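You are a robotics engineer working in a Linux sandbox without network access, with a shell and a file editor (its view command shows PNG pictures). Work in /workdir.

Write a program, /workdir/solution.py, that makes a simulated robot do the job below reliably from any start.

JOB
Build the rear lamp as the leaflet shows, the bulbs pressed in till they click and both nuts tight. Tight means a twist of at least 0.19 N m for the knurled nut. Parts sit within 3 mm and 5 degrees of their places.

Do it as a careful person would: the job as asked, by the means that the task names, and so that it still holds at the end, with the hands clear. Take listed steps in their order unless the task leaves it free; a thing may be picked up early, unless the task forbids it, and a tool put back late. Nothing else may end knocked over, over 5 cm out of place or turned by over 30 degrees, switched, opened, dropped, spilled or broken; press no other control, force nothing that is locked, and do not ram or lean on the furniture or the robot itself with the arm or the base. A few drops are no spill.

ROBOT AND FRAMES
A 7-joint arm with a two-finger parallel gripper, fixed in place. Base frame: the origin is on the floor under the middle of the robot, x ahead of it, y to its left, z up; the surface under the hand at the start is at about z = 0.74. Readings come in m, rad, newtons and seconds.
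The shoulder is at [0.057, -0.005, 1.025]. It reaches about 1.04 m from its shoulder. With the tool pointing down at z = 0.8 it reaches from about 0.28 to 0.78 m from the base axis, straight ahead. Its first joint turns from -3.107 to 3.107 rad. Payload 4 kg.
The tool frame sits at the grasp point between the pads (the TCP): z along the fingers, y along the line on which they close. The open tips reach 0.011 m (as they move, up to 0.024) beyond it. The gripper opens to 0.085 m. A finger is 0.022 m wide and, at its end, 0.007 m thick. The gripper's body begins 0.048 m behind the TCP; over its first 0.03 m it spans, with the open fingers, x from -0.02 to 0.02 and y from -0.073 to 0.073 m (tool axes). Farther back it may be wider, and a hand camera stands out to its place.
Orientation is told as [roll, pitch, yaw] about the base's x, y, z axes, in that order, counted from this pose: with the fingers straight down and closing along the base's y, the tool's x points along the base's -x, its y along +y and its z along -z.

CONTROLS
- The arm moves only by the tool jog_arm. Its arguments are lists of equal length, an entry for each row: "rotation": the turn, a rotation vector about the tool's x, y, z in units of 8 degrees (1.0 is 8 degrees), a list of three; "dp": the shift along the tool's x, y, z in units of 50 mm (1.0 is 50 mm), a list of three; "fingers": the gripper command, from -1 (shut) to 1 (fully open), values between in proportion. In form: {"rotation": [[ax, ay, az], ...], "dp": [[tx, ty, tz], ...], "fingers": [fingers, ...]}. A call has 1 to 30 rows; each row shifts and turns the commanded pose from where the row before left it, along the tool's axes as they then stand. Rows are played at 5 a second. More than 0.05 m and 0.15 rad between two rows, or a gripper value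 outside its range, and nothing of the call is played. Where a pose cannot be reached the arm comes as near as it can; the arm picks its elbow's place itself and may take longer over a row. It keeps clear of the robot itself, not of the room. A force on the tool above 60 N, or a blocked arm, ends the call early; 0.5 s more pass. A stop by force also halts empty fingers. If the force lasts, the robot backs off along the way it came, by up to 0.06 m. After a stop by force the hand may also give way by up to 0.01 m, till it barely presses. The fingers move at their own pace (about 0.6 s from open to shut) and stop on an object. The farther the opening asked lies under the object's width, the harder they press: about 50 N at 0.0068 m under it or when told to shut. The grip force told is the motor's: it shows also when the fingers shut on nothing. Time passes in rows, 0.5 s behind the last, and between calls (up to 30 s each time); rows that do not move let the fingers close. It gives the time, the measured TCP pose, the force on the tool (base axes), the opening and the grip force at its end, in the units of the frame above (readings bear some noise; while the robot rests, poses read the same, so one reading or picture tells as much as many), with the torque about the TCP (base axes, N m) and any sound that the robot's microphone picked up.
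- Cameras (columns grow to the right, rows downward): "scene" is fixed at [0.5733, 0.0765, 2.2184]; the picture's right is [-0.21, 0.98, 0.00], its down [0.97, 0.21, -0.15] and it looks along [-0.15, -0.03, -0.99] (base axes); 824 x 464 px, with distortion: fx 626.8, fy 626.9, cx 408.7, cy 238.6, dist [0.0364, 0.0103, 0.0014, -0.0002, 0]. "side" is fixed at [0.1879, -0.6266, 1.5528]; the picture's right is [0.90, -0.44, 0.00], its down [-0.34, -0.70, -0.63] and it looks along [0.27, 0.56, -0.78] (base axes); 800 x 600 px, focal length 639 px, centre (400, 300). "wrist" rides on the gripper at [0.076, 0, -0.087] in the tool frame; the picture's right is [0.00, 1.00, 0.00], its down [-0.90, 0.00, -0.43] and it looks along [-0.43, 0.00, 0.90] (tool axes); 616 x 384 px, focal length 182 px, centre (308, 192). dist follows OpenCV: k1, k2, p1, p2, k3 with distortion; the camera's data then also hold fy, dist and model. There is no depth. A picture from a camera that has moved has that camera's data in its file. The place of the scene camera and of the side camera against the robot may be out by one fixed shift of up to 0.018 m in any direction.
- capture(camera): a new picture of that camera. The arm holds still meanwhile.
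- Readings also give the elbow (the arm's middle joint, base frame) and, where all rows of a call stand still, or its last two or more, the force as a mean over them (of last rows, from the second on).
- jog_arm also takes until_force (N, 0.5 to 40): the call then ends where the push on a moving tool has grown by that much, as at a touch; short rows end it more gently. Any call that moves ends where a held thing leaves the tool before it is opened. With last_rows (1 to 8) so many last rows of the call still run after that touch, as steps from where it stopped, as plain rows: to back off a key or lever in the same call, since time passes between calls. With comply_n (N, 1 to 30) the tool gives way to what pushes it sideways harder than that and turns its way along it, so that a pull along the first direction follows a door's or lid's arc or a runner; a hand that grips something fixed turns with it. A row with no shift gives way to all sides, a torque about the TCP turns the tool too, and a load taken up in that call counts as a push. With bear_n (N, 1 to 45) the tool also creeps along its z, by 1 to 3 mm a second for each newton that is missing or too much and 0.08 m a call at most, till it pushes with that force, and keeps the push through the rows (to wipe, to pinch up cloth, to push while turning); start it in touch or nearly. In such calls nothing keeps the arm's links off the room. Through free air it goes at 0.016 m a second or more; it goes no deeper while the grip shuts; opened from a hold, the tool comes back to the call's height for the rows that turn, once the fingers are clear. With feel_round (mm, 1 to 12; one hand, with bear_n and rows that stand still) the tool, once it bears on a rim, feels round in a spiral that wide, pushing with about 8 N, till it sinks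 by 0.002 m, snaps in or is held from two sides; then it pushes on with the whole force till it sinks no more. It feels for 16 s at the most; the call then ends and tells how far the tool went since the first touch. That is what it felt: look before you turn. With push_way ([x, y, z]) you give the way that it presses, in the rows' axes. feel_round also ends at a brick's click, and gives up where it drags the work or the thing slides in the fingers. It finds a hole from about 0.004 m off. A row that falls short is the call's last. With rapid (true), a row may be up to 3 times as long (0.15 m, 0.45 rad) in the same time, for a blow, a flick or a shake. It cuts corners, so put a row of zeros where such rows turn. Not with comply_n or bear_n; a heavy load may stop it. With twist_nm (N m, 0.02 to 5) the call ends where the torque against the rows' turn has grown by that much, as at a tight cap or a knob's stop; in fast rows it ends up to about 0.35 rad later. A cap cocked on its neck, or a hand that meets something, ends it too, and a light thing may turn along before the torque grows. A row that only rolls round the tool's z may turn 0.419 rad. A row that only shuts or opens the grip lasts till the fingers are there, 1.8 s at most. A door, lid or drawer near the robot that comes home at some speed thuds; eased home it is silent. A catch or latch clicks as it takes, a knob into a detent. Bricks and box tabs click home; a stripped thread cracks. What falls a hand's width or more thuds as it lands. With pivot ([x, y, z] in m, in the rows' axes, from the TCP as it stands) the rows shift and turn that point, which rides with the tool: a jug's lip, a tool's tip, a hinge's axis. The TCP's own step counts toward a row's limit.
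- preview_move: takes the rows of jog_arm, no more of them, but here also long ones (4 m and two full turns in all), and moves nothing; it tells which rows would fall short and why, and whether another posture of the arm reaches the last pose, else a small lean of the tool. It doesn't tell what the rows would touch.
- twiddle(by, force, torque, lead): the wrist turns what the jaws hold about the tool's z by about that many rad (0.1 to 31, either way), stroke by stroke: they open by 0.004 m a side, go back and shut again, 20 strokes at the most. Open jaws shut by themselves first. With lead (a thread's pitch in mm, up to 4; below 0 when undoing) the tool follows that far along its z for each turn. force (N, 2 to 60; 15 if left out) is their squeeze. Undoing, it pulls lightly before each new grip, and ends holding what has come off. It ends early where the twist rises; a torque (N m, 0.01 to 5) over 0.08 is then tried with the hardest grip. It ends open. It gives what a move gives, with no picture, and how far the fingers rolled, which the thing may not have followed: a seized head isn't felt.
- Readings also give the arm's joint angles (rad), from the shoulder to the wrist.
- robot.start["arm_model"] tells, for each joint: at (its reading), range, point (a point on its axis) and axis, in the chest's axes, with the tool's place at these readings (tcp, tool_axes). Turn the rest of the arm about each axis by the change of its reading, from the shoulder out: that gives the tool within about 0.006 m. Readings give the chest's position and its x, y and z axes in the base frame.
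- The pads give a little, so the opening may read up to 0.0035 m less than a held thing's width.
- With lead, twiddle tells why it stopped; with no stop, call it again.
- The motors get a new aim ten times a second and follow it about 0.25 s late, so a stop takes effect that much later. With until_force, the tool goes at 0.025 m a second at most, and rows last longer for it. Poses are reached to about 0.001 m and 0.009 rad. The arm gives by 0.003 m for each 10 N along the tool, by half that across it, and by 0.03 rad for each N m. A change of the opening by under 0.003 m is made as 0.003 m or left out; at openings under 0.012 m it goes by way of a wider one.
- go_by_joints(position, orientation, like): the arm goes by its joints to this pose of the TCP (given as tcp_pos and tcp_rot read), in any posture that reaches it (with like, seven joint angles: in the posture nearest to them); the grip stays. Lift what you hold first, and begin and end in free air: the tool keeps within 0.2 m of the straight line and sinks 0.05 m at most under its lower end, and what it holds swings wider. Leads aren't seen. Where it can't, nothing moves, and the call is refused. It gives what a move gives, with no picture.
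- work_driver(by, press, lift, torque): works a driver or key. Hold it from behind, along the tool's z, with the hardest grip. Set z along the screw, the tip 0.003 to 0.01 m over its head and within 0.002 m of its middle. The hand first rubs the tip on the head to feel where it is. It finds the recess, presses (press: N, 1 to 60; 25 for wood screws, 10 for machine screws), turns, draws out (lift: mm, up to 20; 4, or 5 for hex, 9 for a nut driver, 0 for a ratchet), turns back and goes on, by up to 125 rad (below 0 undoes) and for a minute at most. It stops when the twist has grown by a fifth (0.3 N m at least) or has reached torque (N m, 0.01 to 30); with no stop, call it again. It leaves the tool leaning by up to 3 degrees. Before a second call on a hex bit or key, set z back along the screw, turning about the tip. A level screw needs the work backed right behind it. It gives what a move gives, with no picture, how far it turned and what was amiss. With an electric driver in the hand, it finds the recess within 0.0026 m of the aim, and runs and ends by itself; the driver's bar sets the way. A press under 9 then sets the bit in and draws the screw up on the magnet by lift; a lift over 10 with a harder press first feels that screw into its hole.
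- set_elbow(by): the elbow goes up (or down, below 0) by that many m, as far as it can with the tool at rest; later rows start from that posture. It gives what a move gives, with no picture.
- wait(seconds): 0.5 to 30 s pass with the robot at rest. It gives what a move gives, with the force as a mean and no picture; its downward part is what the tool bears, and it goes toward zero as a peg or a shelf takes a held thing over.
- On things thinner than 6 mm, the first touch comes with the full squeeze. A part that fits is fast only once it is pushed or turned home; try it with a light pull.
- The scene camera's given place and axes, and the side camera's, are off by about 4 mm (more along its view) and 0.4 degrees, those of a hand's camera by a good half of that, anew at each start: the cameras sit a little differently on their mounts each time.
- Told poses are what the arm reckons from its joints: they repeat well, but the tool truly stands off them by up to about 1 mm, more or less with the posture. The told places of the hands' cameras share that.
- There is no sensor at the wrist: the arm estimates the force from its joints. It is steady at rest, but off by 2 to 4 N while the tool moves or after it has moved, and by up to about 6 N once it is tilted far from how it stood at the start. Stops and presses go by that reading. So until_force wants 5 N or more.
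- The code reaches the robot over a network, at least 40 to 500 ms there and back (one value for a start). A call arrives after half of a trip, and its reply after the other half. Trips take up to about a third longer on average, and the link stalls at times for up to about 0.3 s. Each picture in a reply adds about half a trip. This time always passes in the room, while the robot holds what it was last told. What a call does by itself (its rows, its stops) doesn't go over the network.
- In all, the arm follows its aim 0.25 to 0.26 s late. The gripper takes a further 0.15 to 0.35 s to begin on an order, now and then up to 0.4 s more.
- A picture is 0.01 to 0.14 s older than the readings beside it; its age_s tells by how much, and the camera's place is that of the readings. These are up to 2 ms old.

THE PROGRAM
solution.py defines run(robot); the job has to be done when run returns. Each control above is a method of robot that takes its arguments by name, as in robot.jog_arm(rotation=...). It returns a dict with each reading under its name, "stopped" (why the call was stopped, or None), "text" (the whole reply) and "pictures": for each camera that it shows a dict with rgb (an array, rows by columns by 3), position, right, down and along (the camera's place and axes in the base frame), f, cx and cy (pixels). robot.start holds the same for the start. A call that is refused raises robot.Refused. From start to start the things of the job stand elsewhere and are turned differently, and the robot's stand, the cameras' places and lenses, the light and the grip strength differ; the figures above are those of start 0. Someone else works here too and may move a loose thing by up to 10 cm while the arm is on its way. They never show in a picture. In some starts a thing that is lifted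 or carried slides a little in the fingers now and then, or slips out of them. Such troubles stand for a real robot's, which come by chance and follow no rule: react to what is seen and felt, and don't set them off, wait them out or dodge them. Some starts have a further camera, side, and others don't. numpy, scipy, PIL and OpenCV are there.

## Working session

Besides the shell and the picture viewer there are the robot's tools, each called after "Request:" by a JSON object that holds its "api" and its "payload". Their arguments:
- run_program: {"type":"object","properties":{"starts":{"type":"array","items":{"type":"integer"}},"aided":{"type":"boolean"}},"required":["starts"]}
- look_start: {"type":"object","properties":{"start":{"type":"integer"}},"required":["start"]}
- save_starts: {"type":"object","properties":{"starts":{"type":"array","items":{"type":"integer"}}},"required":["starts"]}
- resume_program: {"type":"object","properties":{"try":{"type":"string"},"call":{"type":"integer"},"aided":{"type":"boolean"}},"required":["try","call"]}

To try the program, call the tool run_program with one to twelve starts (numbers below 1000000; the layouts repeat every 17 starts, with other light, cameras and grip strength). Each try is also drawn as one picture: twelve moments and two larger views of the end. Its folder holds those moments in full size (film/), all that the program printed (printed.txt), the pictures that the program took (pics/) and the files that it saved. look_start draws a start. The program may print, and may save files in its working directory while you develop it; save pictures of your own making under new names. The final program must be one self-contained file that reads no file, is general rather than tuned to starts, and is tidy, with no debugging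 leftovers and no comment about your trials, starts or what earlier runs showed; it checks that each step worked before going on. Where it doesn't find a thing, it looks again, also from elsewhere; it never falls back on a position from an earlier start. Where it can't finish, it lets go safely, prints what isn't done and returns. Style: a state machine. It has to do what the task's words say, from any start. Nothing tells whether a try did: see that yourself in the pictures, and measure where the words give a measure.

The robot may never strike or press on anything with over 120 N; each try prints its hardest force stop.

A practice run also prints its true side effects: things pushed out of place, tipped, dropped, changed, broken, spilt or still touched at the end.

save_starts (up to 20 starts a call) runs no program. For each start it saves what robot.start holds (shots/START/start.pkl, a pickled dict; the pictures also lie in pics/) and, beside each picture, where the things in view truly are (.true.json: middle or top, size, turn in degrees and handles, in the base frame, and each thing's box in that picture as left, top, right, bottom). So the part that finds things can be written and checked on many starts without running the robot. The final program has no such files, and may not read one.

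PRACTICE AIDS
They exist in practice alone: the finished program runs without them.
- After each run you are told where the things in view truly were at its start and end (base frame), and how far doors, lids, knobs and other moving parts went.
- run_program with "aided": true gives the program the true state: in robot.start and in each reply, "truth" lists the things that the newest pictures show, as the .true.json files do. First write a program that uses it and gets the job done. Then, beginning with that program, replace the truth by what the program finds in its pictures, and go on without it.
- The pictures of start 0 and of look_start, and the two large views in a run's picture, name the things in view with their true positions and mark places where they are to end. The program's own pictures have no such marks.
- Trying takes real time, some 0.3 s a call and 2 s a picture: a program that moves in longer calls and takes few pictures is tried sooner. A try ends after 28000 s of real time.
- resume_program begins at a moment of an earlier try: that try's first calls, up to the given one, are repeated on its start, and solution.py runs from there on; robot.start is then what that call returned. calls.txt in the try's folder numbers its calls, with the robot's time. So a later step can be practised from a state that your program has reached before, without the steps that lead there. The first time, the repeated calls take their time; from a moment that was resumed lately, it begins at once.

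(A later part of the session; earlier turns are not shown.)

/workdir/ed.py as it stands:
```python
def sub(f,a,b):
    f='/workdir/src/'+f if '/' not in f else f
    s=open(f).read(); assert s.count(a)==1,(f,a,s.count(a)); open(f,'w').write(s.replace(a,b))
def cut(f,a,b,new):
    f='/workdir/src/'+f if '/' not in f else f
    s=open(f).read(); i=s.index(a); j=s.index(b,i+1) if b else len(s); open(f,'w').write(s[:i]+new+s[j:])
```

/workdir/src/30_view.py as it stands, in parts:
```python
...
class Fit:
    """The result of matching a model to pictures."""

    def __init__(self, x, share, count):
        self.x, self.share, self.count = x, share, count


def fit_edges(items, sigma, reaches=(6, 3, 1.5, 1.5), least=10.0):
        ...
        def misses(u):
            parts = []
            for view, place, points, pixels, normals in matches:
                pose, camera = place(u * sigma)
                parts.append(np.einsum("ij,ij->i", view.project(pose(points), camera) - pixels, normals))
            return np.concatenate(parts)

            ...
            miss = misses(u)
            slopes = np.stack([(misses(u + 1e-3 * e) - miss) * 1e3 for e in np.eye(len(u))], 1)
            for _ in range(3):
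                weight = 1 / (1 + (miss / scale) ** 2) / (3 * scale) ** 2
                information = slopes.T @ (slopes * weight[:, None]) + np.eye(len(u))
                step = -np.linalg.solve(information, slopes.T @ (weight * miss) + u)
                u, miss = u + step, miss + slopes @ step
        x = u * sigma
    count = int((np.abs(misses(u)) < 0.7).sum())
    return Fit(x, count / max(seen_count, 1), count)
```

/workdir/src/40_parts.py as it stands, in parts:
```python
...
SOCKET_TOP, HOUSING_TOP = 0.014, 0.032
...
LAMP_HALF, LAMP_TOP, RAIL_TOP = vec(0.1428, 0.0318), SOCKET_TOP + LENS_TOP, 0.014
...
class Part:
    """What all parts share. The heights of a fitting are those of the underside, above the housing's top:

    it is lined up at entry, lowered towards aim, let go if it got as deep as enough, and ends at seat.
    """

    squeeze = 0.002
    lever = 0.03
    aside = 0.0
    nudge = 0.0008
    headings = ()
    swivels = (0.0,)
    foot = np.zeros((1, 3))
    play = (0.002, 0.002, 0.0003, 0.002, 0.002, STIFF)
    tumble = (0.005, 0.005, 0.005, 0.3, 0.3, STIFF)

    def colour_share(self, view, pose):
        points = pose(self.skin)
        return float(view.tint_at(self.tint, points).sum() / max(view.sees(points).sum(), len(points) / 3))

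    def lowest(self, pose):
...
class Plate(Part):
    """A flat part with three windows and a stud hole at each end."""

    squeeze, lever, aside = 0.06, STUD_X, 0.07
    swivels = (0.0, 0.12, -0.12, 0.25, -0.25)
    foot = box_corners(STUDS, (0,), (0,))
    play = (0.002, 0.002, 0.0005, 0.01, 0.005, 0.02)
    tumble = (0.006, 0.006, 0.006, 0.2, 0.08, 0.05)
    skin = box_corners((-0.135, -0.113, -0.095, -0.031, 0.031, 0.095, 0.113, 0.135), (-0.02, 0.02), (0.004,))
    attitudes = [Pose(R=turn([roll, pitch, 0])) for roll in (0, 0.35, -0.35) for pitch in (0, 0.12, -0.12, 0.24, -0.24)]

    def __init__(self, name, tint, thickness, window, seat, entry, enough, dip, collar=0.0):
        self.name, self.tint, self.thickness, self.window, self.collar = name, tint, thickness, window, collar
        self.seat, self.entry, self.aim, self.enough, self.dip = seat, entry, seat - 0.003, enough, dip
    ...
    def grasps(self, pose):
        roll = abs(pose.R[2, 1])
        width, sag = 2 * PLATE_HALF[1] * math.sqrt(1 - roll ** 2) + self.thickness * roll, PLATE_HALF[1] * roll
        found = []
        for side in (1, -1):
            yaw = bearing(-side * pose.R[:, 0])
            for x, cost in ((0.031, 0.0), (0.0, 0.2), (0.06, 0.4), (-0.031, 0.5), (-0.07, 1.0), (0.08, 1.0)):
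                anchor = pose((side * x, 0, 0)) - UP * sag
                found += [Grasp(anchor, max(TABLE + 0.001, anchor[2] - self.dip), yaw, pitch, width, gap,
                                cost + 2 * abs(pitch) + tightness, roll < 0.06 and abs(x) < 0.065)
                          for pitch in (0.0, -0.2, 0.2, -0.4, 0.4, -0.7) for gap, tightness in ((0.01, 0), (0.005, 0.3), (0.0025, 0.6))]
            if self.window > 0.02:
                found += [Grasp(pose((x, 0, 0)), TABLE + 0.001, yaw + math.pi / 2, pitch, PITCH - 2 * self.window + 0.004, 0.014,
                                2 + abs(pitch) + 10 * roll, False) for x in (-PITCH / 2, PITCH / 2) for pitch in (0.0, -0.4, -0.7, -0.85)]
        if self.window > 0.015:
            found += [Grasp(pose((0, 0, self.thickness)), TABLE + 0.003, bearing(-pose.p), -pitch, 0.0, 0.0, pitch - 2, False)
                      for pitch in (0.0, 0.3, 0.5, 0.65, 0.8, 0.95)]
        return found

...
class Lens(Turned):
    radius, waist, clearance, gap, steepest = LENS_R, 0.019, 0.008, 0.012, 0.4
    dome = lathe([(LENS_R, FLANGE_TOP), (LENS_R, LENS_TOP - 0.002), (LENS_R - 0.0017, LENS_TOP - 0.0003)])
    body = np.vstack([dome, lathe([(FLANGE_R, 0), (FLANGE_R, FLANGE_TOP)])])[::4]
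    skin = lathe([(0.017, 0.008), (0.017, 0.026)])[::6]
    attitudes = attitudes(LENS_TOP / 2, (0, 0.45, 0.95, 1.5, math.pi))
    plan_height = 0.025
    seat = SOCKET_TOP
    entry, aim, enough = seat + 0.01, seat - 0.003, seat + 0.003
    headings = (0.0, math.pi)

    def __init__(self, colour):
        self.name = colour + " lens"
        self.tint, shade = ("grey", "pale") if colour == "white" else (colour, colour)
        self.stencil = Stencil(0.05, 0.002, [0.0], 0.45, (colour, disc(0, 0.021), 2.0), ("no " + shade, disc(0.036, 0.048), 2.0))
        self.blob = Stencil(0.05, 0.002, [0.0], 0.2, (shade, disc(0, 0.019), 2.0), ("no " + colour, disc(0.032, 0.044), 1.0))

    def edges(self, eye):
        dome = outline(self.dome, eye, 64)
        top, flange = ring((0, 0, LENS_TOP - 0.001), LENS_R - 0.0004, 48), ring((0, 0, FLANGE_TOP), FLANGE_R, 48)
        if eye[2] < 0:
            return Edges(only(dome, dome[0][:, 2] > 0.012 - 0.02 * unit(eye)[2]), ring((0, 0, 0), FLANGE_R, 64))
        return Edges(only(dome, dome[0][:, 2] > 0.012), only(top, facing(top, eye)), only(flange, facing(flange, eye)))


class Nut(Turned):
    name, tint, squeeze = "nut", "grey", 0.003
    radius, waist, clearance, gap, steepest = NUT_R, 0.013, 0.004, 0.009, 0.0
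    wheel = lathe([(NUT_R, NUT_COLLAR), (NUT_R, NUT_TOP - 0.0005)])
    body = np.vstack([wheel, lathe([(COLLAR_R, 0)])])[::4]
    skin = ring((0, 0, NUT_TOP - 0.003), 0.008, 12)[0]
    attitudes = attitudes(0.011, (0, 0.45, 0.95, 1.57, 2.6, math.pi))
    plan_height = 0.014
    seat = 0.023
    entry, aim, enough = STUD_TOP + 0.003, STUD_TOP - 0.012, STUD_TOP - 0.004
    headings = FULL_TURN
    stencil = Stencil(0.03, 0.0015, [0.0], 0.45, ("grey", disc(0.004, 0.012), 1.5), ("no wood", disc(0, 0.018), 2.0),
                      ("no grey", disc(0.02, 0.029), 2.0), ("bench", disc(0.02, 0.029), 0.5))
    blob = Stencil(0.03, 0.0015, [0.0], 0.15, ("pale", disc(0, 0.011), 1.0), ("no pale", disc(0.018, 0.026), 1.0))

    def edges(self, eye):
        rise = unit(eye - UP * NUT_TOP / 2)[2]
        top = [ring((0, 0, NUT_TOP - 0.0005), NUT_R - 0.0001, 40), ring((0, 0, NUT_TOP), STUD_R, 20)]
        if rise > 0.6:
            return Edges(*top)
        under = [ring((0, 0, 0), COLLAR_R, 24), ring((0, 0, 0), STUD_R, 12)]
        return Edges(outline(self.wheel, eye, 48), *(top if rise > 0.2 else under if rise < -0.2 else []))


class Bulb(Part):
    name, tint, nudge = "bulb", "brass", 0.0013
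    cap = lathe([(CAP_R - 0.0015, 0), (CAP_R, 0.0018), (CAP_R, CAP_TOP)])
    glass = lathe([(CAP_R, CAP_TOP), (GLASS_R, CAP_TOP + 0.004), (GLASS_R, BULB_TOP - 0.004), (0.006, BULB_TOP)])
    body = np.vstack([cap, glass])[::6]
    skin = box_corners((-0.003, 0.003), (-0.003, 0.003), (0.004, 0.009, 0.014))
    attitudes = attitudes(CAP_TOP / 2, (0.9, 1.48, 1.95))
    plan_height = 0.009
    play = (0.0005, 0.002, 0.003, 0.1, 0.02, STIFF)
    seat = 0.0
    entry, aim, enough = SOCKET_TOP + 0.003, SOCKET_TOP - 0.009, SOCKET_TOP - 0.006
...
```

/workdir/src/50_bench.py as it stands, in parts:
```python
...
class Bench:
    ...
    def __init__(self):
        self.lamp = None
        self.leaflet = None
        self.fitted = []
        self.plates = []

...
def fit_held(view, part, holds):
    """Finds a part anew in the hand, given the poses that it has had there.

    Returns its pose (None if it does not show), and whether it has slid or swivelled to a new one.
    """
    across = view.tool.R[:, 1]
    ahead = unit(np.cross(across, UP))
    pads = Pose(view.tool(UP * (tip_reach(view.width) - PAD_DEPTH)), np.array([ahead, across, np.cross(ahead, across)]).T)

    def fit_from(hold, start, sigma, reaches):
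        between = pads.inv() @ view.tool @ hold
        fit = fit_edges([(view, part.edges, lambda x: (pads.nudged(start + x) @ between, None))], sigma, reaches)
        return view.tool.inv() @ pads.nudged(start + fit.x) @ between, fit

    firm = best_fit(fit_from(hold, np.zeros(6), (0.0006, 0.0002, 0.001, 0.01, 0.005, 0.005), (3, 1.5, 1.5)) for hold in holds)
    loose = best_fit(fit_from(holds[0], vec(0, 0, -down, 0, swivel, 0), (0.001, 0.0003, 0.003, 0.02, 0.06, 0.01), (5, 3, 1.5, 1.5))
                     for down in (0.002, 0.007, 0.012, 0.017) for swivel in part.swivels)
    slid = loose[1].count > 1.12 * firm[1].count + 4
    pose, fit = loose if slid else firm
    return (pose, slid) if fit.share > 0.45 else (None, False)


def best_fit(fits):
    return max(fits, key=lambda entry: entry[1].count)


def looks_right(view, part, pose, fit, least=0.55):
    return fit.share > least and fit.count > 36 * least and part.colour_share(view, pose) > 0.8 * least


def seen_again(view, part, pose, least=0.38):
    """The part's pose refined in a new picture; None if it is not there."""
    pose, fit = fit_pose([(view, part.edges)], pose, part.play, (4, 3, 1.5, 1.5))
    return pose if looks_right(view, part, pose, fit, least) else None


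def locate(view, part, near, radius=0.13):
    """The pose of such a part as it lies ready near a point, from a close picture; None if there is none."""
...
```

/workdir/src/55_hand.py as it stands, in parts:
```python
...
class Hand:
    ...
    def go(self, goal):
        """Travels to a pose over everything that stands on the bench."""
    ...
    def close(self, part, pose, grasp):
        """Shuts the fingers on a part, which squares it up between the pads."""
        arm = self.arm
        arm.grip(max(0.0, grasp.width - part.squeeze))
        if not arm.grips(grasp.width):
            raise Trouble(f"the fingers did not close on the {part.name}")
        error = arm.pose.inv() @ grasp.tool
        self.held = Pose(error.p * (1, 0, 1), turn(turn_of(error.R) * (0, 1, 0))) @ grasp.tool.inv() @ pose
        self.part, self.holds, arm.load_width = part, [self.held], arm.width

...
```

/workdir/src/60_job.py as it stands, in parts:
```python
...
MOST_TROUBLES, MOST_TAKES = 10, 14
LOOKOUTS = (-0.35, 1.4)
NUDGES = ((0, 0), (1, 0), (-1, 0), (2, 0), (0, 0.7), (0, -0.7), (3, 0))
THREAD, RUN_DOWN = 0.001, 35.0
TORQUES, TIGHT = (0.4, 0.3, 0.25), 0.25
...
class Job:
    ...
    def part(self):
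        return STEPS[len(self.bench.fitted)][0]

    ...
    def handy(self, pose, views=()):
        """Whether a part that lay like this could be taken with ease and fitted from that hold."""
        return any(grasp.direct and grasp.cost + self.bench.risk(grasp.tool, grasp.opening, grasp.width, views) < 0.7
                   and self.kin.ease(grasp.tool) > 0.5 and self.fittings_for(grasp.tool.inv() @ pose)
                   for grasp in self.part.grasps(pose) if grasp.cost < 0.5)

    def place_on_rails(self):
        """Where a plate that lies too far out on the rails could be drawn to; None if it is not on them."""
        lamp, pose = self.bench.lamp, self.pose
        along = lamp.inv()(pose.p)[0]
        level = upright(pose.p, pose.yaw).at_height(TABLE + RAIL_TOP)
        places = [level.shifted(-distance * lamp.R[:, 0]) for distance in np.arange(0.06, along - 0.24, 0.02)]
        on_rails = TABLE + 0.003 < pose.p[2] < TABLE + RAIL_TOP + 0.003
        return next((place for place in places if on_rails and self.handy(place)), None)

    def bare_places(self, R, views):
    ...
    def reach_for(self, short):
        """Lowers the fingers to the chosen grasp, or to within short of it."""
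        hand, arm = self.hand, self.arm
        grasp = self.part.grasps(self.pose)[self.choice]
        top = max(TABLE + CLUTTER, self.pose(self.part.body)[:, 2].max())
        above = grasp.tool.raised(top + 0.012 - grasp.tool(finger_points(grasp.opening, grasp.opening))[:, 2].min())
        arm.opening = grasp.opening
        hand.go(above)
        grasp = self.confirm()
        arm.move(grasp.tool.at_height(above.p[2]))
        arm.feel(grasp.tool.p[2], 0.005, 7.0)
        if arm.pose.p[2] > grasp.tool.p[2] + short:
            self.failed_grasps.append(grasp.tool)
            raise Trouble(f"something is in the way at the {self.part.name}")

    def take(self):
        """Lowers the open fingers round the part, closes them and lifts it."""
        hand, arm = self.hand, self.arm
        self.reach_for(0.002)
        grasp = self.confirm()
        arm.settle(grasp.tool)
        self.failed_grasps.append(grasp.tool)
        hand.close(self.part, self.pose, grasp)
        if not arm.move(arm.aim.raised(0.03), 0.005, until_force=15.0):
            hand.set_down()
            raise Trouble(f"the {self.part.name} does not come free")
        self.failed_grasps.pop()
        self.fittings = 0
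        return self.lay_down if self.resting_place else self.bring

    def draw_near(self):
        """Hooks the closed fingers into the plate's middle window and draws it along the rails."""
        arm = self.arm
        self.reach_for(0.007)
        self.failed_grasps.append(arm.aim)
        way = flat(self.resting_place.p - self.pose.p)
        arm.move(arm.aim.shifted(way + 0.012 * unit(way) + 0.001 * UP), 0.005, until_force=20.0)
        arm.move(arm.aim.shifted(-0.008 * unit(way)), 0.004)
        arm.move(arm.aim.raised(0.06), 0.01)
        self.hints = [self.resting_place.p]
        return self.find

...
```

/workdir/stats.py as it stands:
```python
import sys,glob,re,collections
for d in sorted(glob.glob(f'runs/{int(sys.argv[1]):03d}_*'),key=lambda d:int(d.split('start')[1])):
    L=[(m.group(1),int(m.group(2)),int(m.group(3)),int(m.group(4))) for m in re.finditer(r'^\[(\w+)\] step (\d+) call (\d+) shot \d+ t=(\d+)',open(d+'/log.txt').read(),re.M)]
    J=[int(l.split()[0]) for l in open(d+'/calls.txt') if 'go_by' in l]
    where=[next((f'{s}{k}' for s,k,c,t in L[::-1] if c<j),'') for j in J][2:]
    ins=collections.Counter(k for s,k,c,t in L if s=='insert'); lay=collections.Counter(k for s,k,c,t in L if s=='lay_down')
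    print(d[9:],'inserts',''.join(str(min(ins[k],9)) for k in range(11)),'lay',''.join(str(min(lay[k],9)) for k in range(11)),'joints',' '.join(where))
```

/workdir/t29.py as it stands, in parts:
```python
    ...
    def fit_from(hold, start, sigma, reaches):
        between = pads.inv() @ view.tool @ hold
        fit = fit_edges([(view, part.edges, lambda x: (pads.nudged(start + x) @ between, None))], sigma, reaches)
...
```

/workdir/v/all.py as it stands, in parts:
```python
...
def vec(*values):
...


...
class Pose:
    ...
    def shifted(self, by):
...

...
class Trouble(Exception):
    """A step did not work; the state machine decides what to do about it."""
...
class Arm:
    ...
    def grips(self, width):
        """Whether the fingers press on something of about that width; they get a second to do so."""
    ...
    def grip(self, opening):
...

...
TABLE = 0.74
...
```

```bash
cd /workdir; python3 stats.py 20; for s in 6 5 8; do echo == $s; awk '/step 8 /{f=1} /step 9 /{f=0} f' runs/020_start$s/log.txt | grep -v "^      fit" | cut -c1-220 | head -70; done
```

```text
start4 inserts 11111111111 lay 00100000000 joints 
start5 inserts 11111111111 lay 00001000000 joints 
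start6 inserts 11111111111 lay 00111000100 joints 
start7 inserts 11100000000 lay 00100000000 joints 
start8 inserts 11111111111 lay 00000000000 joints 
start10 inserts 11111111000 lay 00210000000 joints 
start12 inserts 11311111111 lay 00111000001 joints 
start13 inserts 11110000000 lay 00010000000 joints 
start14 inserts 11111111111 lay 00000000000 joints 
start15 inserts 11119117311 lay 00102001000 joints bring4
start16 inserts 11111110000 lay 10111000000 joints 
== 6
[find] step 8 call 405 shot 88 t=625 p=[0.496 0.339 0.877] q=[ 0.9  0.7  0.5  1.4 -0.3  1.1 -1.2]
    found bezel [0.1781 0.704  0.7552] tilt 0.21 [([0.178, 0.704, 0.755], 12)] cpu 5.3
[plan] step 8 call 411 shot 91 t=638 p=[0.178 0.662 0.844] q=[ 1.4  0.8 -0.1  1.4  0.1  0.6 -0.1]
    grasp 233 cost -1.70 risk 0.00 ease 1.00 pitch 0.30 w 0.000/0.000 rest [0.221  0.6611 0.754 ] plates 0 cpu 0.4
[draw_near] step 8 call 411 shot 91 t=638 p=[0.178 0.662 0.844] q=[ 1.4  0.8 -0.1  1.4  0.1  0.6 -0.1]
      #412 jog_arm t=642 p=[0.1771, 0.7009, 0.8158] F=[-0.4, 0.2, 1.0] T=[-0.12, 0.0, 0.23] w=0.0000/47 stop='' heard=None 
      #413 jog_arm t=643 p=[0.1772, 0.7, 0.816] F=[-0.7, 0.1, 0.6] T=[-0.1, -0.24, 0.23] w=0.0000/47 stop='' heard=None 
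      #415 jog_arm t=644 p=[0.1772, 0.7, 0.8159] F=[-0.7, 0.0, 0.6] T=[-0.09, -0.23, 0.26] w=0.0000/46 stop='' heard=None 
      #416 jog_arm t=647 p=[0.1771, 0.7001, 0.7749] F=[2.3, -1.2, 0.1] T=[0.21, 0.35, 0.32] w=0.0000/46 stop='' heard=None 
      #417 jog_arm t=651 p=[0.2218, 0.6609, 0.7808] F=[0.2, 0.5, -0.4] T=[0.03, -0.04, 0.11] w=0.0000/47 stop='touch' heard=None 
      #418 jog_arm t=652 p=[0.2165, 0.6663, 0.781] F=[1.2, -0.7, 0.1] T=[-0.09, 0.29, 0.14] w=0.0000/47 stop='' heard=None 
      #419 jog_arm t=654 p=[0.2156, 0.6653, 0.8409] F=[1.0, 0.0, 0.3] T=[-0.03, 0.16, 0.17] w=0.0000/46 stop='' heard=None 
[find] step 8 call 419 shot 92 t=654 p=[0.216 0.665 0.841] q=[ 1.3  0.9 -0.1  1.3  0.1  0.7 -0.1]
    found bezel [0.216  0.6813 0.7526] tilt 0.32 [([0.216, 0.68, 0.752], 18)] cpu 0.7
[plan] step 8 call 423 shot 93 t=658 p=[0.208 0.606 0.864] q=[ 1.3  0.9 -0.1  1.   0.1  1.2 -0. ]
    grasp 233 cost -1.70 risk 0.19 ease 1.00 pitch 0.30 w 0.000/0.000 rest [0.2595 0.6389 0.754 ] plates 0 cpu 0.4
[draw_near] step 8 call 423 shot 93 t=658 p=[0.208 0.606 0.864] q=[ 1.3  0.9 -0.1  1.   0.1  1.2 -0. ]
      #424 jog_arm t=662 p=[0.2134, 0.6761, 0.8154] F=[0.9, -0.6, 1.7] T=[-0.09, 0.21, 0.16] w=0.0000/44 stop='' heard=None 
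      #425 jog_arm t=663 p=[0.2133, 0.6758, 0.8156] F=[0.9, -0.7, 1.6] T=[-0.1, 0.19, 0.13] w=0.0000/44 stop='' heard=None 
      #427 jog_arm t=664 p=[0.2133, 0.6758, 0.8155] F=[0.9, -0.7, 1.5] T=[-0.1, 0.19, 0.11] w=0.0000/44 stop='' heard=None 
      #428 jog_arm t=667 p=[0.2138, 0.6757, 0.7715] F=[1.1, -1.1, 2.1] T=[-0.03, 0.08, 0.28] w=0.0000/44 stop='' heard=None 
      #429 jog_arm t=669 p=[0.226, 0.6651, 0.7749] F=[0.8, -1.0, -0.3] T=[0.11, 0.12, 0.17] w=0.0000/44 stop='touch' heard=None 
      #430 jog_arm t=670 p=[0.2201, 0.6707, 0.775] F=[1.3, -0.6, 0.2] T=[-0.01, 0.13, 0.21] w=0.0000/44 stop='' heard=None 
      #431 jog_arm t=672 p=[0.2204, 0.6698, 0.836] F=[1.7, -1.5, -0.3] T=[0.09, 0.27, 0.16] w=0.0000/44 stop='' heard=None 
[find] step 8 call 431 shot 94 t=672 p=[0.22  0.67  0.836] q=[ 1.3  0.9 -0.1  1.2  0.1  0.7 -0.1]
    found bezel [0.2256 0.682  0.753 ] tilt 0.34 [([0.226, 0.682, 0.753], 20)] cpu 1.4
[plan] step 8 call 439 shot 96 t=681 p=[0.216 0.643 0.844] q=[ 1.3  0.8 -0.1  1.4  0.1  0.6 -0.1]
    grasp 232 cost -2.00 risk 0.00 ease 0.58 pitch 0.00 w 0.000/0.000 rest [0.2691 0.6398 0.754 ] plates 0 cpu 0.4
[draw_near] step 8 call 439 shot 96 t=681 p=[0.216 0.643 0.844] q=[ 1.3  0.8 -0.1  1.4  0.1  0.6 -0.1]
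      #440 jog_arm t=685 p=[0.2232, 0.6823, 0.812] F=[1.3, -1.3, 1.1] T=[0.03, 0.2, 0.2] w=0.0000/43 stop='' heard=None 
      #441 jog_arm t=686 p=[0.2234, 0.6822, 0.8118] F=[1.2, -1.3, 0.8] T=[0.08, 0.18, 0.24] w=0.0000/43 stop='' heard=None 
      #443 jog_arm t=688 p=[0.2243, 0.6834, 0.812] F=[0.8, -1.0, 0.5] T=[-0.06, 0.1, 0.17] w=0.0000/43 stop='' heard=None 
      #444 jog_arm t=690 p=[0.2244, 0.6833, 0.772] F=[1.1, -0.2, 0.6] T=[-0.2, 0.14, 0.21] w=0.0000/43 stop='' heard=None 
      #445 jog_arm t=692 p=[0.2371, 0.6723, 0.7769] F=[-1.9, 1.6, -0.3] T=[0.02, -0.18, 0.28] w=0.0000/43 stop='touch' heard=None 
      #446 jog_arm t=693 p=[0.2312, 0.6767, 0.7761] F=[0.6, -0.6, 0.1] T=[0.1, -0.07, 0.15] w=0.0000/43 stop='' heard=None 
      #447 jog_arm t=695 p=[0.2313, 0.678, 0.8365] F=[1.6, -0.5, 0.3] T=[0.06, 0.13, -0.02] w=0.0000/44 stop='' heard=None 
[find] step 8 call 447 shot 97 t=695 p=[0.231 0.678 0.836] q=[ 1.3  1.1 -0.1  0.6  0.1  1.4 -0.1]
    found bezel [0.2295 0.683  0.7534] tilt 0.36 [([0.23, 0.683, 0.753], 21)] cpu 1.4
[plan] step 8 call 454 shot 99 t=704 p=[0.221 0.644 0.843] q=[ 1.3  0.8 -0.1  1.4  0.1  0.6 -0.1]
    grasp 233 cost -1.70 risk 0.12 ease 1.00 pitch 0.30 w 0.000/0.000 rest [0.273  0.6409 0.754 ] plates 0 cpu 0.4
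[draw_near] step 8 call 454 shot 99 t=704 p=[0.221 0.644 0.843] q=[ 1.3  0.8 -0.1  1.4  0.1  0.6 -0.1]
      #455 jog_arm t=707 p=[0.2265, 0.6772, 0.8137] F=[2.3, -0.7, 1.5] T=[-0.04, 0.29, 0.3] w=0.0000/41 stop='' heard=None 
      #456 jog_arm t=708 p=[0.2266, 0.6773, 0.8143] F=[2.3, -0.9, 1.5] T=[-0.01, 0.29, 0.29] w=0.0000/41 stop='' heard=None 
      #458 jog_arm t=709 p=[0.2266, 0.6782, 0.8144] F=[2.0, -0.6, 1.1] T=[-0.01, 0.19, 0.38] w=0.0000/40 stop='' heard=None 
      #459 jog_arm t=712 p=[0.2268, 0.677, 0.7718] F=[0.4, 0.6, 1.3] T=[-0.15, 0.09, 0.13] w=0.0000/41 stop='' heard=None 
      #460 jog_arm t=714 p=[0.2362, 0.6694, 0.7745] F=[2.0, -0.8, 0.1] T=[0.26, 0.25, 0.15] w=0.0000/41 stop='touch' heard=None 
      #461 jog_arm t=715 p=[0.2302, 0.6756, 0.7747] F=[2.6, -1.7, 0.3] T=[0.21, 0.35, 0.15] w=0.0000/41 stop='' heard=None 
      #462 jog_arm t=717 p=[0.2304, 0.6753, 0.8349] F=[1.6, -0.9, -0.7] T=[0.16, 0.27, 0.26] w=0.0000/41 stop='' heard=None 
[find] step 8 call 462 shot 100 t=717 p=[0.23  0.675 0.835] q=[ 1.3  0.9 -0.1  1.2  0.1  0.7 -0.1]
    found bezel [0.2328 0.6841 0.7538] tilt 0.37 [([0.233, 0.684, 0.753], 21)] cpu 1.4
[plan] step 8 call 469 shot 102 t=725 p=[0.223 0.645 0.844] q=[ 1.3  0.8 -0.1  1.4  0.1  0.6 -0.1]
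    grasp 3 cost 0.40 risk 0.00 ease 1.00 pitch 0.20 w 0.056/0.076 rest [0.5382 0.4685 0.7505] plates 0 cpu 1.4
[take] step 8 call 471 shot 104 t=725 p=[0.223 0.645 0.844] q=[ 1.3  0.8 -0.1  1.4  0.1  0.6 -0.1]
>> trouble: the fingers did not close on the bezel
[recover] step 8 call 484 shot 106 t=744 p=[0.239 0.717 0.773] q=[ 1.2  1.2 -0.3  0.7  0.2  1.   0.5]
      #485 jog_arm t=745 p=[0.2229, 0.7116, 0.78] F=[-12.9, -16.5, 14.0] T=[-0.45, 1.01, 1.48] w=0.0089/58 stop='touch' heard=None 
[find] step 8 call 487 shot 106 t=749 p=[0.238 0.716 0.832] q=[ 1.2  1.1 -0.3  0.7  0.2  1.2  0.5]
    found bezel [0.2747 0.7331 0.7509] tilt 0.27 [([0.275, 0.733, 0.751], 15)] cpu 1.5
[plan] step 8 call 501 shot 110 t=766 p=[0.349 0.668 0.844] q=[ 1.1  0.9 -0.2  1.1  0.1  0.8  0.1]
    grasp 233 cost -1.70 risk 0.38 ease 1.00 pitch 0.30 w 0.000/0.000 rest [0.3166 0.6901 0.754 ] plates 0 cpu 0.3
[draw_near] step 8 call 501 shot 110 t=766 p=[0.349 0.668 0.844] q=[ 1.1  0.9 -0.2  1.1  0.1  0.8  0.1]
      #502 jog_arm t=769 p=[0.2735, 0.7298, 0.8146] F=[1.7, -0.8, 0.1] T=[-0.03, 0.39, 0.23] w=0.0000/44 stop='' heard=None 
      #503 jog_arm t=770 p=[0.2737, 0.7297, 0.8156] F=[1.7, -0.7, 0.1] T=[-0.07, 0.39, 0.23] w=0.0000/44 stop='' heard=None 
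      #505 jog_arm t=772 p=[0.2737, 0.7296, 0.8154] F=[1.7, -0.8, 0.1] T=[-0.04, 0.38, 0.22] w=0.0000/44 stop='' heard=None 
      #506 jog_arm t=774 p=[0.2735, 0.7289, 0.7706] F=[0.6, -0.4, 0.2] T=[0.0, 0.01, 0.26] w=0.0000/44 stop='' heard=None 
      #507 jog_arm t=778 p=[0.3247, 0.6781, 0.7715] F=[1.6, 0.1, 2.1] T=[-0.03, 0.25, 0.13] w=0.0000/44 stop='' heard=None 
      #508 jog_arm t=779 p=[0.3193, 0.6833, 0.7708] F=[1.8, -1.5, -0.3] T=[0.32, 0.23, 0.29] w=0.0000/44 stop='' heard=None 
      #509 jog_arm t=780 p=[0.3194, 0.6833, 0.8316] F=[1.7, -0.5, -0.4] T=[0.07, 0.27, 0.21] w=0.0000/44 stop='' heard=None 
[find] step 8 call 509 shot 111 t=780 p=[0.319 0.683 0.832] q=[ 1.2  1.  -0.1  1.   0.1  0.9 -0.1]
    found bezel [0.3178 0.6971 0.7433] tilt 0.00 [([0.318, 0.697, 0.743], 0)] cpu 0.7
== 5
[find] step 8 call 367 shot 78 t=621 p=[0.462 0.442 0.878] q=[ 0.4  0.9 -0.6  1.1  0.3  1.2  1.4]
    found bezel [0.1038 0.8079 0.7568] tilt 0.35 [([0.105, 0.808, 0.756], 20)] cpu 5.0
[plan] step 8 call 373 shot 81 t=634 p=[0.105 0.768 0.844] q=[ 1.4  1.1 -0.2  0.8  0.3  0.9 -0.1]
    grasp 234 cost -1.50 risk 0.47 ease 0.84 pitch 0.50 w 0.000/0.000 rest [0.147  0.7648 0.754 ] plates 0 cpu 0.2
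[draw_near] step 8 call 373 shot 81 t=634 p=[0.105 0.768 0.844] q=[ 1.4  1.1 -0.2  0.8  0.3  0.9 -0.1]
      #374 jog_arm t=638 p=[0.1018, 0.8012, 0.815] F=[1.1, -0.3, -1.5] T=[-0.01, 0.44, 0.23] w=0.0000/38 stop='' heard=None 
      #375 jog_arm t=639 p=[0.1021, 0.8012, 0.8155] F=[0.7, -0.2, -1.8] T=[-0.08, 0.42, 0.22] w=0.0000/38 stop='' heard=None 
      #377 jog_arm t=640 p=[0.1021, 0.8012, 0.8154] F=[0.5, -0.2, -1.7] T=[-0.08, 0.4, 0.21] w=0.0000/38 stop='' heard=None 
      #378 jog_arm t=643 p=[0.1021, 0.8013, 0.7756] F=[0.1, 0.6, -0.3] T=[-0.24, 0.14, 0.29] w=0.0000/38 stop='' heard=None 
      #379 jog_arm t=647 p=[0.153, 0.7504, 0.7773] F=[0.7, 0.3, -1.2] T=[-0.02, 0.37, 0.38] w=0.0000/38 stop='' heard=None 
      #380 jog_arm t=648 p=[0.1473, 0.7558, 0.7773] F=[1.7, -0.4, -1.6] T=[0.11, 0.41, 0.19] w=0.0000/38 stop='' heard=None 
      #381 jog_arm t=650 p=[0.1478, 0.756, 0.8381] F=[0.3, -0.5, -2.3] T=[0.16, 0.05, 0.01] w=0.0000/38 stop='' heard=None 
[find] step 8 call 381 shot 82 t=650 p=[0.148 0.756 0.838] q=[ 1.4  1.  -0.2  1.2  0.3  0.6 -0.2]
    found bezel [0.1481 0.7673 0.7573] tilt 0.00 [([0.149, 0.768, 0.757], 0)] cpu 0.7
[plan] step 8 call 386 shot 83 t=655 p=[0.143 0.724 0.843] q=[ 1.3  1.  -0.3  1.1  0.3  0.8 -0.2]
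    grasp 128 cost 0.80 risk 0.00 ease 1.00 pitch 0.40 w 0.058/0.078 rest None plates 0 cpu 0.5
[take] step 8 call 386 shot 83 t=655 p=[0.143 0.724 0.843] q=[ 1.3  1.  -0.3  1.1  0.3  0.8 -0.2]
[bring] step 8 call 399 shot 85 t=677 p=[0.124 0.741 0.805] q=[ 1.4  1.1 -0.5  1.   0.9  1.   1.9]
      held [-26.8  -0.   29.3] now [-0.6 -0.1  0.3] 0.3  TRUE [-0.7 -0.5  2. ] 1
      held [-26.8  -0.   29.3] now [-0.9 -0.1  0.5] 0.3  TRUE [-0.4 -0.2  1.9] 1
    lined up [ -0.6  -0.2  49.4 124.4  -0.4  48.4]
[insert] step 8 call 412 shot 87 t=699 p=[0.443 0.462 0.841] q=[ 0.7  0.9  0.   1.2 -0.5  1.1 -1.2]
      height 50.3 (enough 25.0)
      #414 jog_arm t=705 p=[0.4426, 0.4615, 0.809] F=[1.6, -0.3, -1.2] T=[0.03, 0.58, 0.15] w=0.0581/50 stop='touch' heard=None 
      held [-26.8  -0.   29.3] now [-0.8 -0.1  1. ] 0.3 SLID TRUE [-0.7 -0.2  1.5] 0
      height 17.6 (enough 25.0)
[check] step 8 call 418 shot 88 t=710 p=[0.443 0.462 0.87 ] q=[ 0.7  0.9  0.   1.2 -0.5  1.2 -1.3]
    seen [0.  0.4 1. ] 0.003 end_step
    true [[-0.3, 0.5, 20.0, 0]]
== 8
[find] step 8 call 362 shot 77 t=529 p=[0.541 0.288 0.875] q=[ 0.9  0.8  0.6  1.3 -0.5  1.2  1.4]
    found bezel [0.5204 0.8012 0.7558] tilt 0.38 [([0.52, 0.801, 0.755], 21)] cpu 5.4
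[plan] step 8 call 369 shot 80 t=541 p=[0.486 0.734 0.827] q=[ 1.3  1.2  0.7  0.8 -0.9  0.7  0.4]
    grasp 236 cost -1.20 risk 2.49 ease 0.07 pitch 0.80 w 0.000/0.000 rest [0.5203 0.6    0.754 ] plates 0 cpu 0.3
[draw_near] step 8 call 369 shot 80 t=541 p=[0.486 0.734 0.827] q=[ 1.3  1.2  0.7  0.8 -0.9  0.7  0.4]
      #370 jog_arm t=545 p=[0.5147, 0.7915, 0.8134] F=[0.2, -0.5, -1.2] T=[0.22, 0.08, -0.04] w=0.0000/43 stop='' heard=None 
      #371 jog_arm t=546 p=[0.5148, 0.7915, 0.8136] F=[0.2, -0.4, -1.1] T=[0.21, 0.09, -0.06] w=0.0000/43 stop='' heard=None 
      #373 jog_arm t=547 p=[0.5147, 0.7915, 0.8135] F=[0.1, -0.4, -1.1] T=[0.2, 0.09, -0.05] w=0.0000/44 stop='' heard=None 
      #374 jog_arm t=549 p=[0.5146, 0.7911, 0.771] F=[0.2, -1.2, -0.1] T=[0.33, 0.07, 0.04] w=0.0000/43 stop='' heard=None 
      #375 jog_arm t=556 p=[0.5139, 0.6426, 0.7712] F=[0.2, 2.1, -0.8] T=[0.04, 0.14, -0.16] w=0.0000/43 stop='' heard=None 
      #376 jog_arm t=559 p=[0.5135, 0.5777, 0.7702] F=[-0.2, 3.0, 0.3] T=[-0.08, -0.04, -0.24] w=0.0000/43 stop='' heard=None 
      #377 jog_arm t=560 p=[0.5132, 0.5859, 0.7706] F=[-0.8, 1.3, -1.1] T=[0.1, 0.04, -0.21] w=0.0000/44 stop='' heard=None 
      #378 jog_arm t=562 p=[0.5133, 0.5848, 0.8301] F=[0.4, 1.0, -1.9] T=[0.21, 0.12, -0.05] w=0.0000/43 stop='' heard=None 
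[find] step 8 call 378 shot 81 t=562 p=[0.513 0.585 0.83 ] q=[ 0.6  0.9 -0.4  1.6 -0.8 -0.2  1.1]
    found bezel [0.525  0.59   0.7578] tilt 0.00 [([0.524, 0.59, 0.757], 0)] cpu 0.6
[plan] step 8 call 383 shot 82 t=568 p=[0.495 0.567 0.843] q=[ 1.2  1.   0.6  1.2 -0.7  0.8  0.4]
    grasp 12 cost 0.80 risk 0.00 ease 0.77 pitch 0.40 w 0.058/0.078 rest None plates 0 cpu 0.4
[take] step 8 call 383 shot 82 t=568 p=[0.495 0.567 0.843] q=[ 1.2  1.   0.6  1.2 -0.7  0.8  0.4]
[bring] step 8 call 393 shot 84 t=584 p=[0.489 0.598 0.805] q=[ 1.2  1.2  0.5  0.6 -0.1  1.2  1.9]
      held [-26.1  -0.   29.3] now [1. 0. 3.] 3.5 SLID TRUE [-0.2  1.4  4.1] 4
      held [-26.1  -0.   29.3] now [0.9 0.  3.1] 0.4  TRUE [0.1 1.7 4.2] 0
    lined up [   0.8   -0.    49.  -124.2    0.3   48.8]
[insert] step 8 call 405 shot 86 t=603 p=[0.542 0.314 0.842] q=[ 0.9  0.9  0.9  1.6 -1.3  1.2 -1.1]
      height 49.3 (enough 25.0)
      #407 jog_arm t=609 p=[0.5414, 0.3129, 0.8104] F=[-0.6, -0.5, 0.8] T=[0.19, 0.12, -0.01] w=0.0580/56 stop='touch' heard=None 
      held [-26.1  -0.   29.3] now [0.8 0.1 2.5] 0.4  TRUE [-0.   1.3  4.2] 0
      height 19.4 (enough 25.0)
[check] step 8 call 411 shot 87 t=613 p=[0.541 0.313 0.871] q=[ 0.9  0.8  0.9  1.6 -1.2  1.2 -1.1]
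    seen [-1.  -0.8  0.8] 0.004 end_step
    true [[0.1, 0.6, 20.1, 0]]
```

```bash
cd /workdir; cp -r src v/src_020; python3 - <<'E'
from ed import *
sub('30_view.py','''    def __init__(self, x, share, count):
        self.x, self.share, self.count = x, share, count
''','''    def __init__(self, x, count, seen):
        self.x, self.count, self.share, self.merit = x, count, count / max(seen, 1), 2 * count - seen
''')
sub('30_view.py','''    count = int((np.abs(misses(u)) < 0.7).sum())
    return Fit(x, count / max(seen_count, 1), count)''','''    return Fit(x, int((np.abs(misses(u)) < 0.7).sum()), seen_count)''')
cut('50_bench.py','    firm = best_fit(fit_from(hold','    pose, fit = loose if slid','''    def merit(entry):
        return entry[1].merit

    firm = max((fit_from(hold, np.zeros(6), (0.0006, 0.0002, 0.001, 0.01, 0.005, 0.005), (3, 1.5, 1.5)) for hold in holds), key=merit)
    loose = max((fit_from(holds[0], vec(0, 0, -down, 0, swivel, 0), (0.001, 0.0003, 0.003, *part.sway), (5, 3, 1.5, 1.5))
                 for down in (0.002, 0.007, 0.012, 0.017) for swivel in part.swivels), key=merit)
    slid = merit(loose) > merit(firm) + 8 + 0.1 * firm[1].count
''')
sub('40_parts.py','''    swivels = (0.0,)
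''','''    swivels, sway = (0.0,), (0.01, 0.015, 0.01)
''')
sub('40_parts.py','''    swivels = (0.0, 0.12, -0.12, 0.25, -0.25)
''','''    swivels, sway = (0.0, 0.12, -0.12, 0.25, -0.25), (0.02, 0.06, 0.01)
''')
sub('40_parts.py','''    squeeze = 0.002
''','''    squeeze = 0.003
''')
sub('40_parts.py','''    name, tint, squeeze = "nut", "grey", 0.003
''','''    name, tint = "nut", "grey"
''')
sub('40_parts.py','''    name, tint, nudge = "bulb", "brass", 0.0013
''','''    name, tint, squeeze, nudge = "bulb", "brass", 0.0025, 0.0013
''')
sub('40_parts.py','''    plan_height = 0.025
    seat = SOCKET_TOP
    entry, aim, enough = seat + 0.01, seat - 0.003, seat + 0.003
''','''    plan_height, squeeze = 0.025, 0.0035
    seat = SOCKET_TOP
    entry, aim, enough = seat + 0.01, seat - 0.003, seat + 0.004
''')
sub('50_bench.py','''    return pose if looks_right(view, part, pose, fit, least) else None


def locate(''','''    return pose if looks_right(view, part, pose, fit, least) or (fit.share > least + 0.17 and fit.count > 20) else None


def locate(''')
sub('55_hand.py','''        if not arm.grips(grasp.width):
            raise''','''        if not arm.grips(grasp.width):
            arm.grip(grasp.opening)
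            raise''')
sub('60_job.py','''        places = [level.shifted(-distance * lamp.R[:, 0]) for distance in np.arange(0.06, along - 0.24, 0.02)]
        on_rails = TABLE + 0.003 < pose.p[2] < TABLE + RAIL_TOP + 0.003
        return next((place for place in places if on_rails and self.handy(place)), None)
''','''        places = [level.shifted(-distance * lamp.R[:, 0]) for distance in np.arange(0.06, along - RAILS_BEGIN, 0.02)]
        if not places or not TABLE + 0.003 < pose.p[2] < TABLE + RAIL_TOP + 0.003:
            return None
        return next(filter(self.handy, places), places[-1])
''')
sub('60_job.py','''LOOKOUTS = (-0.35, 1.4)
''','''LOOKOUTS = (-0.35, 1.4)
RAILS_BEGIN = 0.22
''')
sub('60_job.py','''        arm.opening = grasp.opening
        hand.go(above)
''','''        arm.opening = grasp.opening
        self.failed_grasps.append(grasp.tool)
        hand.go(above)
''')
sub('60_job.py','''            self.failed_grasps.append(grasp.tool)
            raise Trouble(f"something''','''            raise Trouble(f"something''')
sub('60_job.py','''        self.failed_grasps.append(grasp.tool)
        hand.close(''','''        hand.close(''')
sub('60_job.py','''        self.failed_grasps.append(arm.aim)
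''','')
sub('40_parts.py','''cost + 2 * abs(pitch) + tightness, roll < 0.06 and abs(x) < 0.065)''','''cost + 2 * abs(pitch) + tightness + 20 * max(0.0, roll - 0.1), roll < 0.06 and abs(x) < 0.065)''')
sub('40_parts.py','''2 + abs(pitch) + 10 * roll, False)''','''0.5 + 2 * abs(pitch), False)''')
sub('40_parts.py','''-pitch, 0.0, 0.0, pitch - 2, False)''','''-pitch, 0.0, 0.0, 1 + pitch, False)''')
E
cat t24.py; cat t29.py
```

```text
from shots import *
import time
for s in (8,10,5,1,9,3):
    try: V=shots(19,s)
    except Exception as e: print(s,e); continue
    done=set()
    for i,v in enumerate(V):
        if v.tag=='find wrist' and v.step not in done and i+1<len(V) and V[i+1].tag!='find wrist' and not V[i+1].tag.startswith('find'):
            j=fake_job(s,v); part=v.part
            T=[t for t in v.truth if part.name in t['name']]
            c=min(T,key=lambda t:norm(v.project(vec(*t['centre']))-(308,150)))
            j.pose=locate(v.masked(j.bench.hulls()),part,vec(*c['centre']))
            if j.pose is None: print(s,v.step,'not located'); continue
            done.add(v.step)
            fixed={w.s['cam']:w for w in V[:i] if w.s['cam']!='wrist'}
            j.hand.look_round=lambda:fixed
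            t0=time.time()
            try: r=j.plan().__name__
            except Trouble as e: print(s,v.step,e); continue
            g=part.grasps(j.pose)[j.choice]
            print(s,v.step,part.name,r,'tilt %.2f cost %.2f risk %.2f ease %.2f pitch %.2f open %.3f'%(j.pose.tilt,g.cost,j.bench.risk(g.tool,g.opening,g.width,[v]),j.kin.ease(g.tool),g.tool.tilt,g.opening),j.bench.lamp.inv()(j.pose.p)[:2].round(2),j.resting_place and j.bench.lamp.inv()(j.resting_place.p)[:2].round(2),len(j.bench.plates),'%.1fs'%(time.time()-t0))
    del V
from t28 import *
def fits(view,part,hold):
    across = view.tool.R[:, 1]; ahead = unit(np.cross(across, UP))
    pads = Pose(view.tool(UP * (tip_reach(view.width) - PAD_DEPTH)), np.array([ahead, across, np.cross(ahead, across)]).T)
    def fit_from(hold, start, sigma, reaches):
        between = pads.inv() @ view.tool @ hold
        fit = fit_edges([(view, part.edges, lambda x: (pads.nudged(start + x) @ between, None))], sigma, reaches)
        return view.tool.inv() @ pads.nudged(start + fit.x) @ between, fit
    firm=fit_from(hold, np.zeros(6), (0.0006, 0.0002, 0.001, 0.01, 0.005, 0.005), (3, 1.5, 1.5))
    loose=[fit_from(hold, vec(0, 0, -down, 0, swivel, 0), (0.001, 0.0003, 0.003, 0.02, 0.06, 0.01), (5, 3, 1.5, 1.5)) for down in (0.002, 0.007, 0.012, 0.017) for swivel in part.swivels]
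    return firm,loose
key=None
for e in D:
    part=STEPS[e['s']['step']][0]
    if sys.argv[1] not in part.name: continue
    if key!=(e['start'],e['hold']): key=(e['start'],e['hold']); n=0
    n+=1
    if n>2: continue
    v=load(e); hold=Pose(*e['first']); firm,loose=fits(v,part,hold)
    c=centre(part); A=axes(v); t=vec(*e['true']['centre']); a0=(v.tool@hold)(c)
    f=lambda x:'(%4.1f %5.1f)'%tuple((1000*A@x)[[0,2]])
    b=best_fit(loose)
    if norm((A@(t-a0))[[0,2]])>0.0027 or norm((v.tool@b[0])(c)-a0)>0.003 and b[1].count>firm[1].count:
        print(e['start'],e['i'],n,'true',f(t-a0),'t%d'%e['true']['tilt'],'|',' '.join('%s%d/%d'%(f((v.tool@h)(c)-a0),F.count,round(F.count/max(F.share,1e-9))) for h,F in [firm]+(loose if len(loose)<5 else [b])))
```

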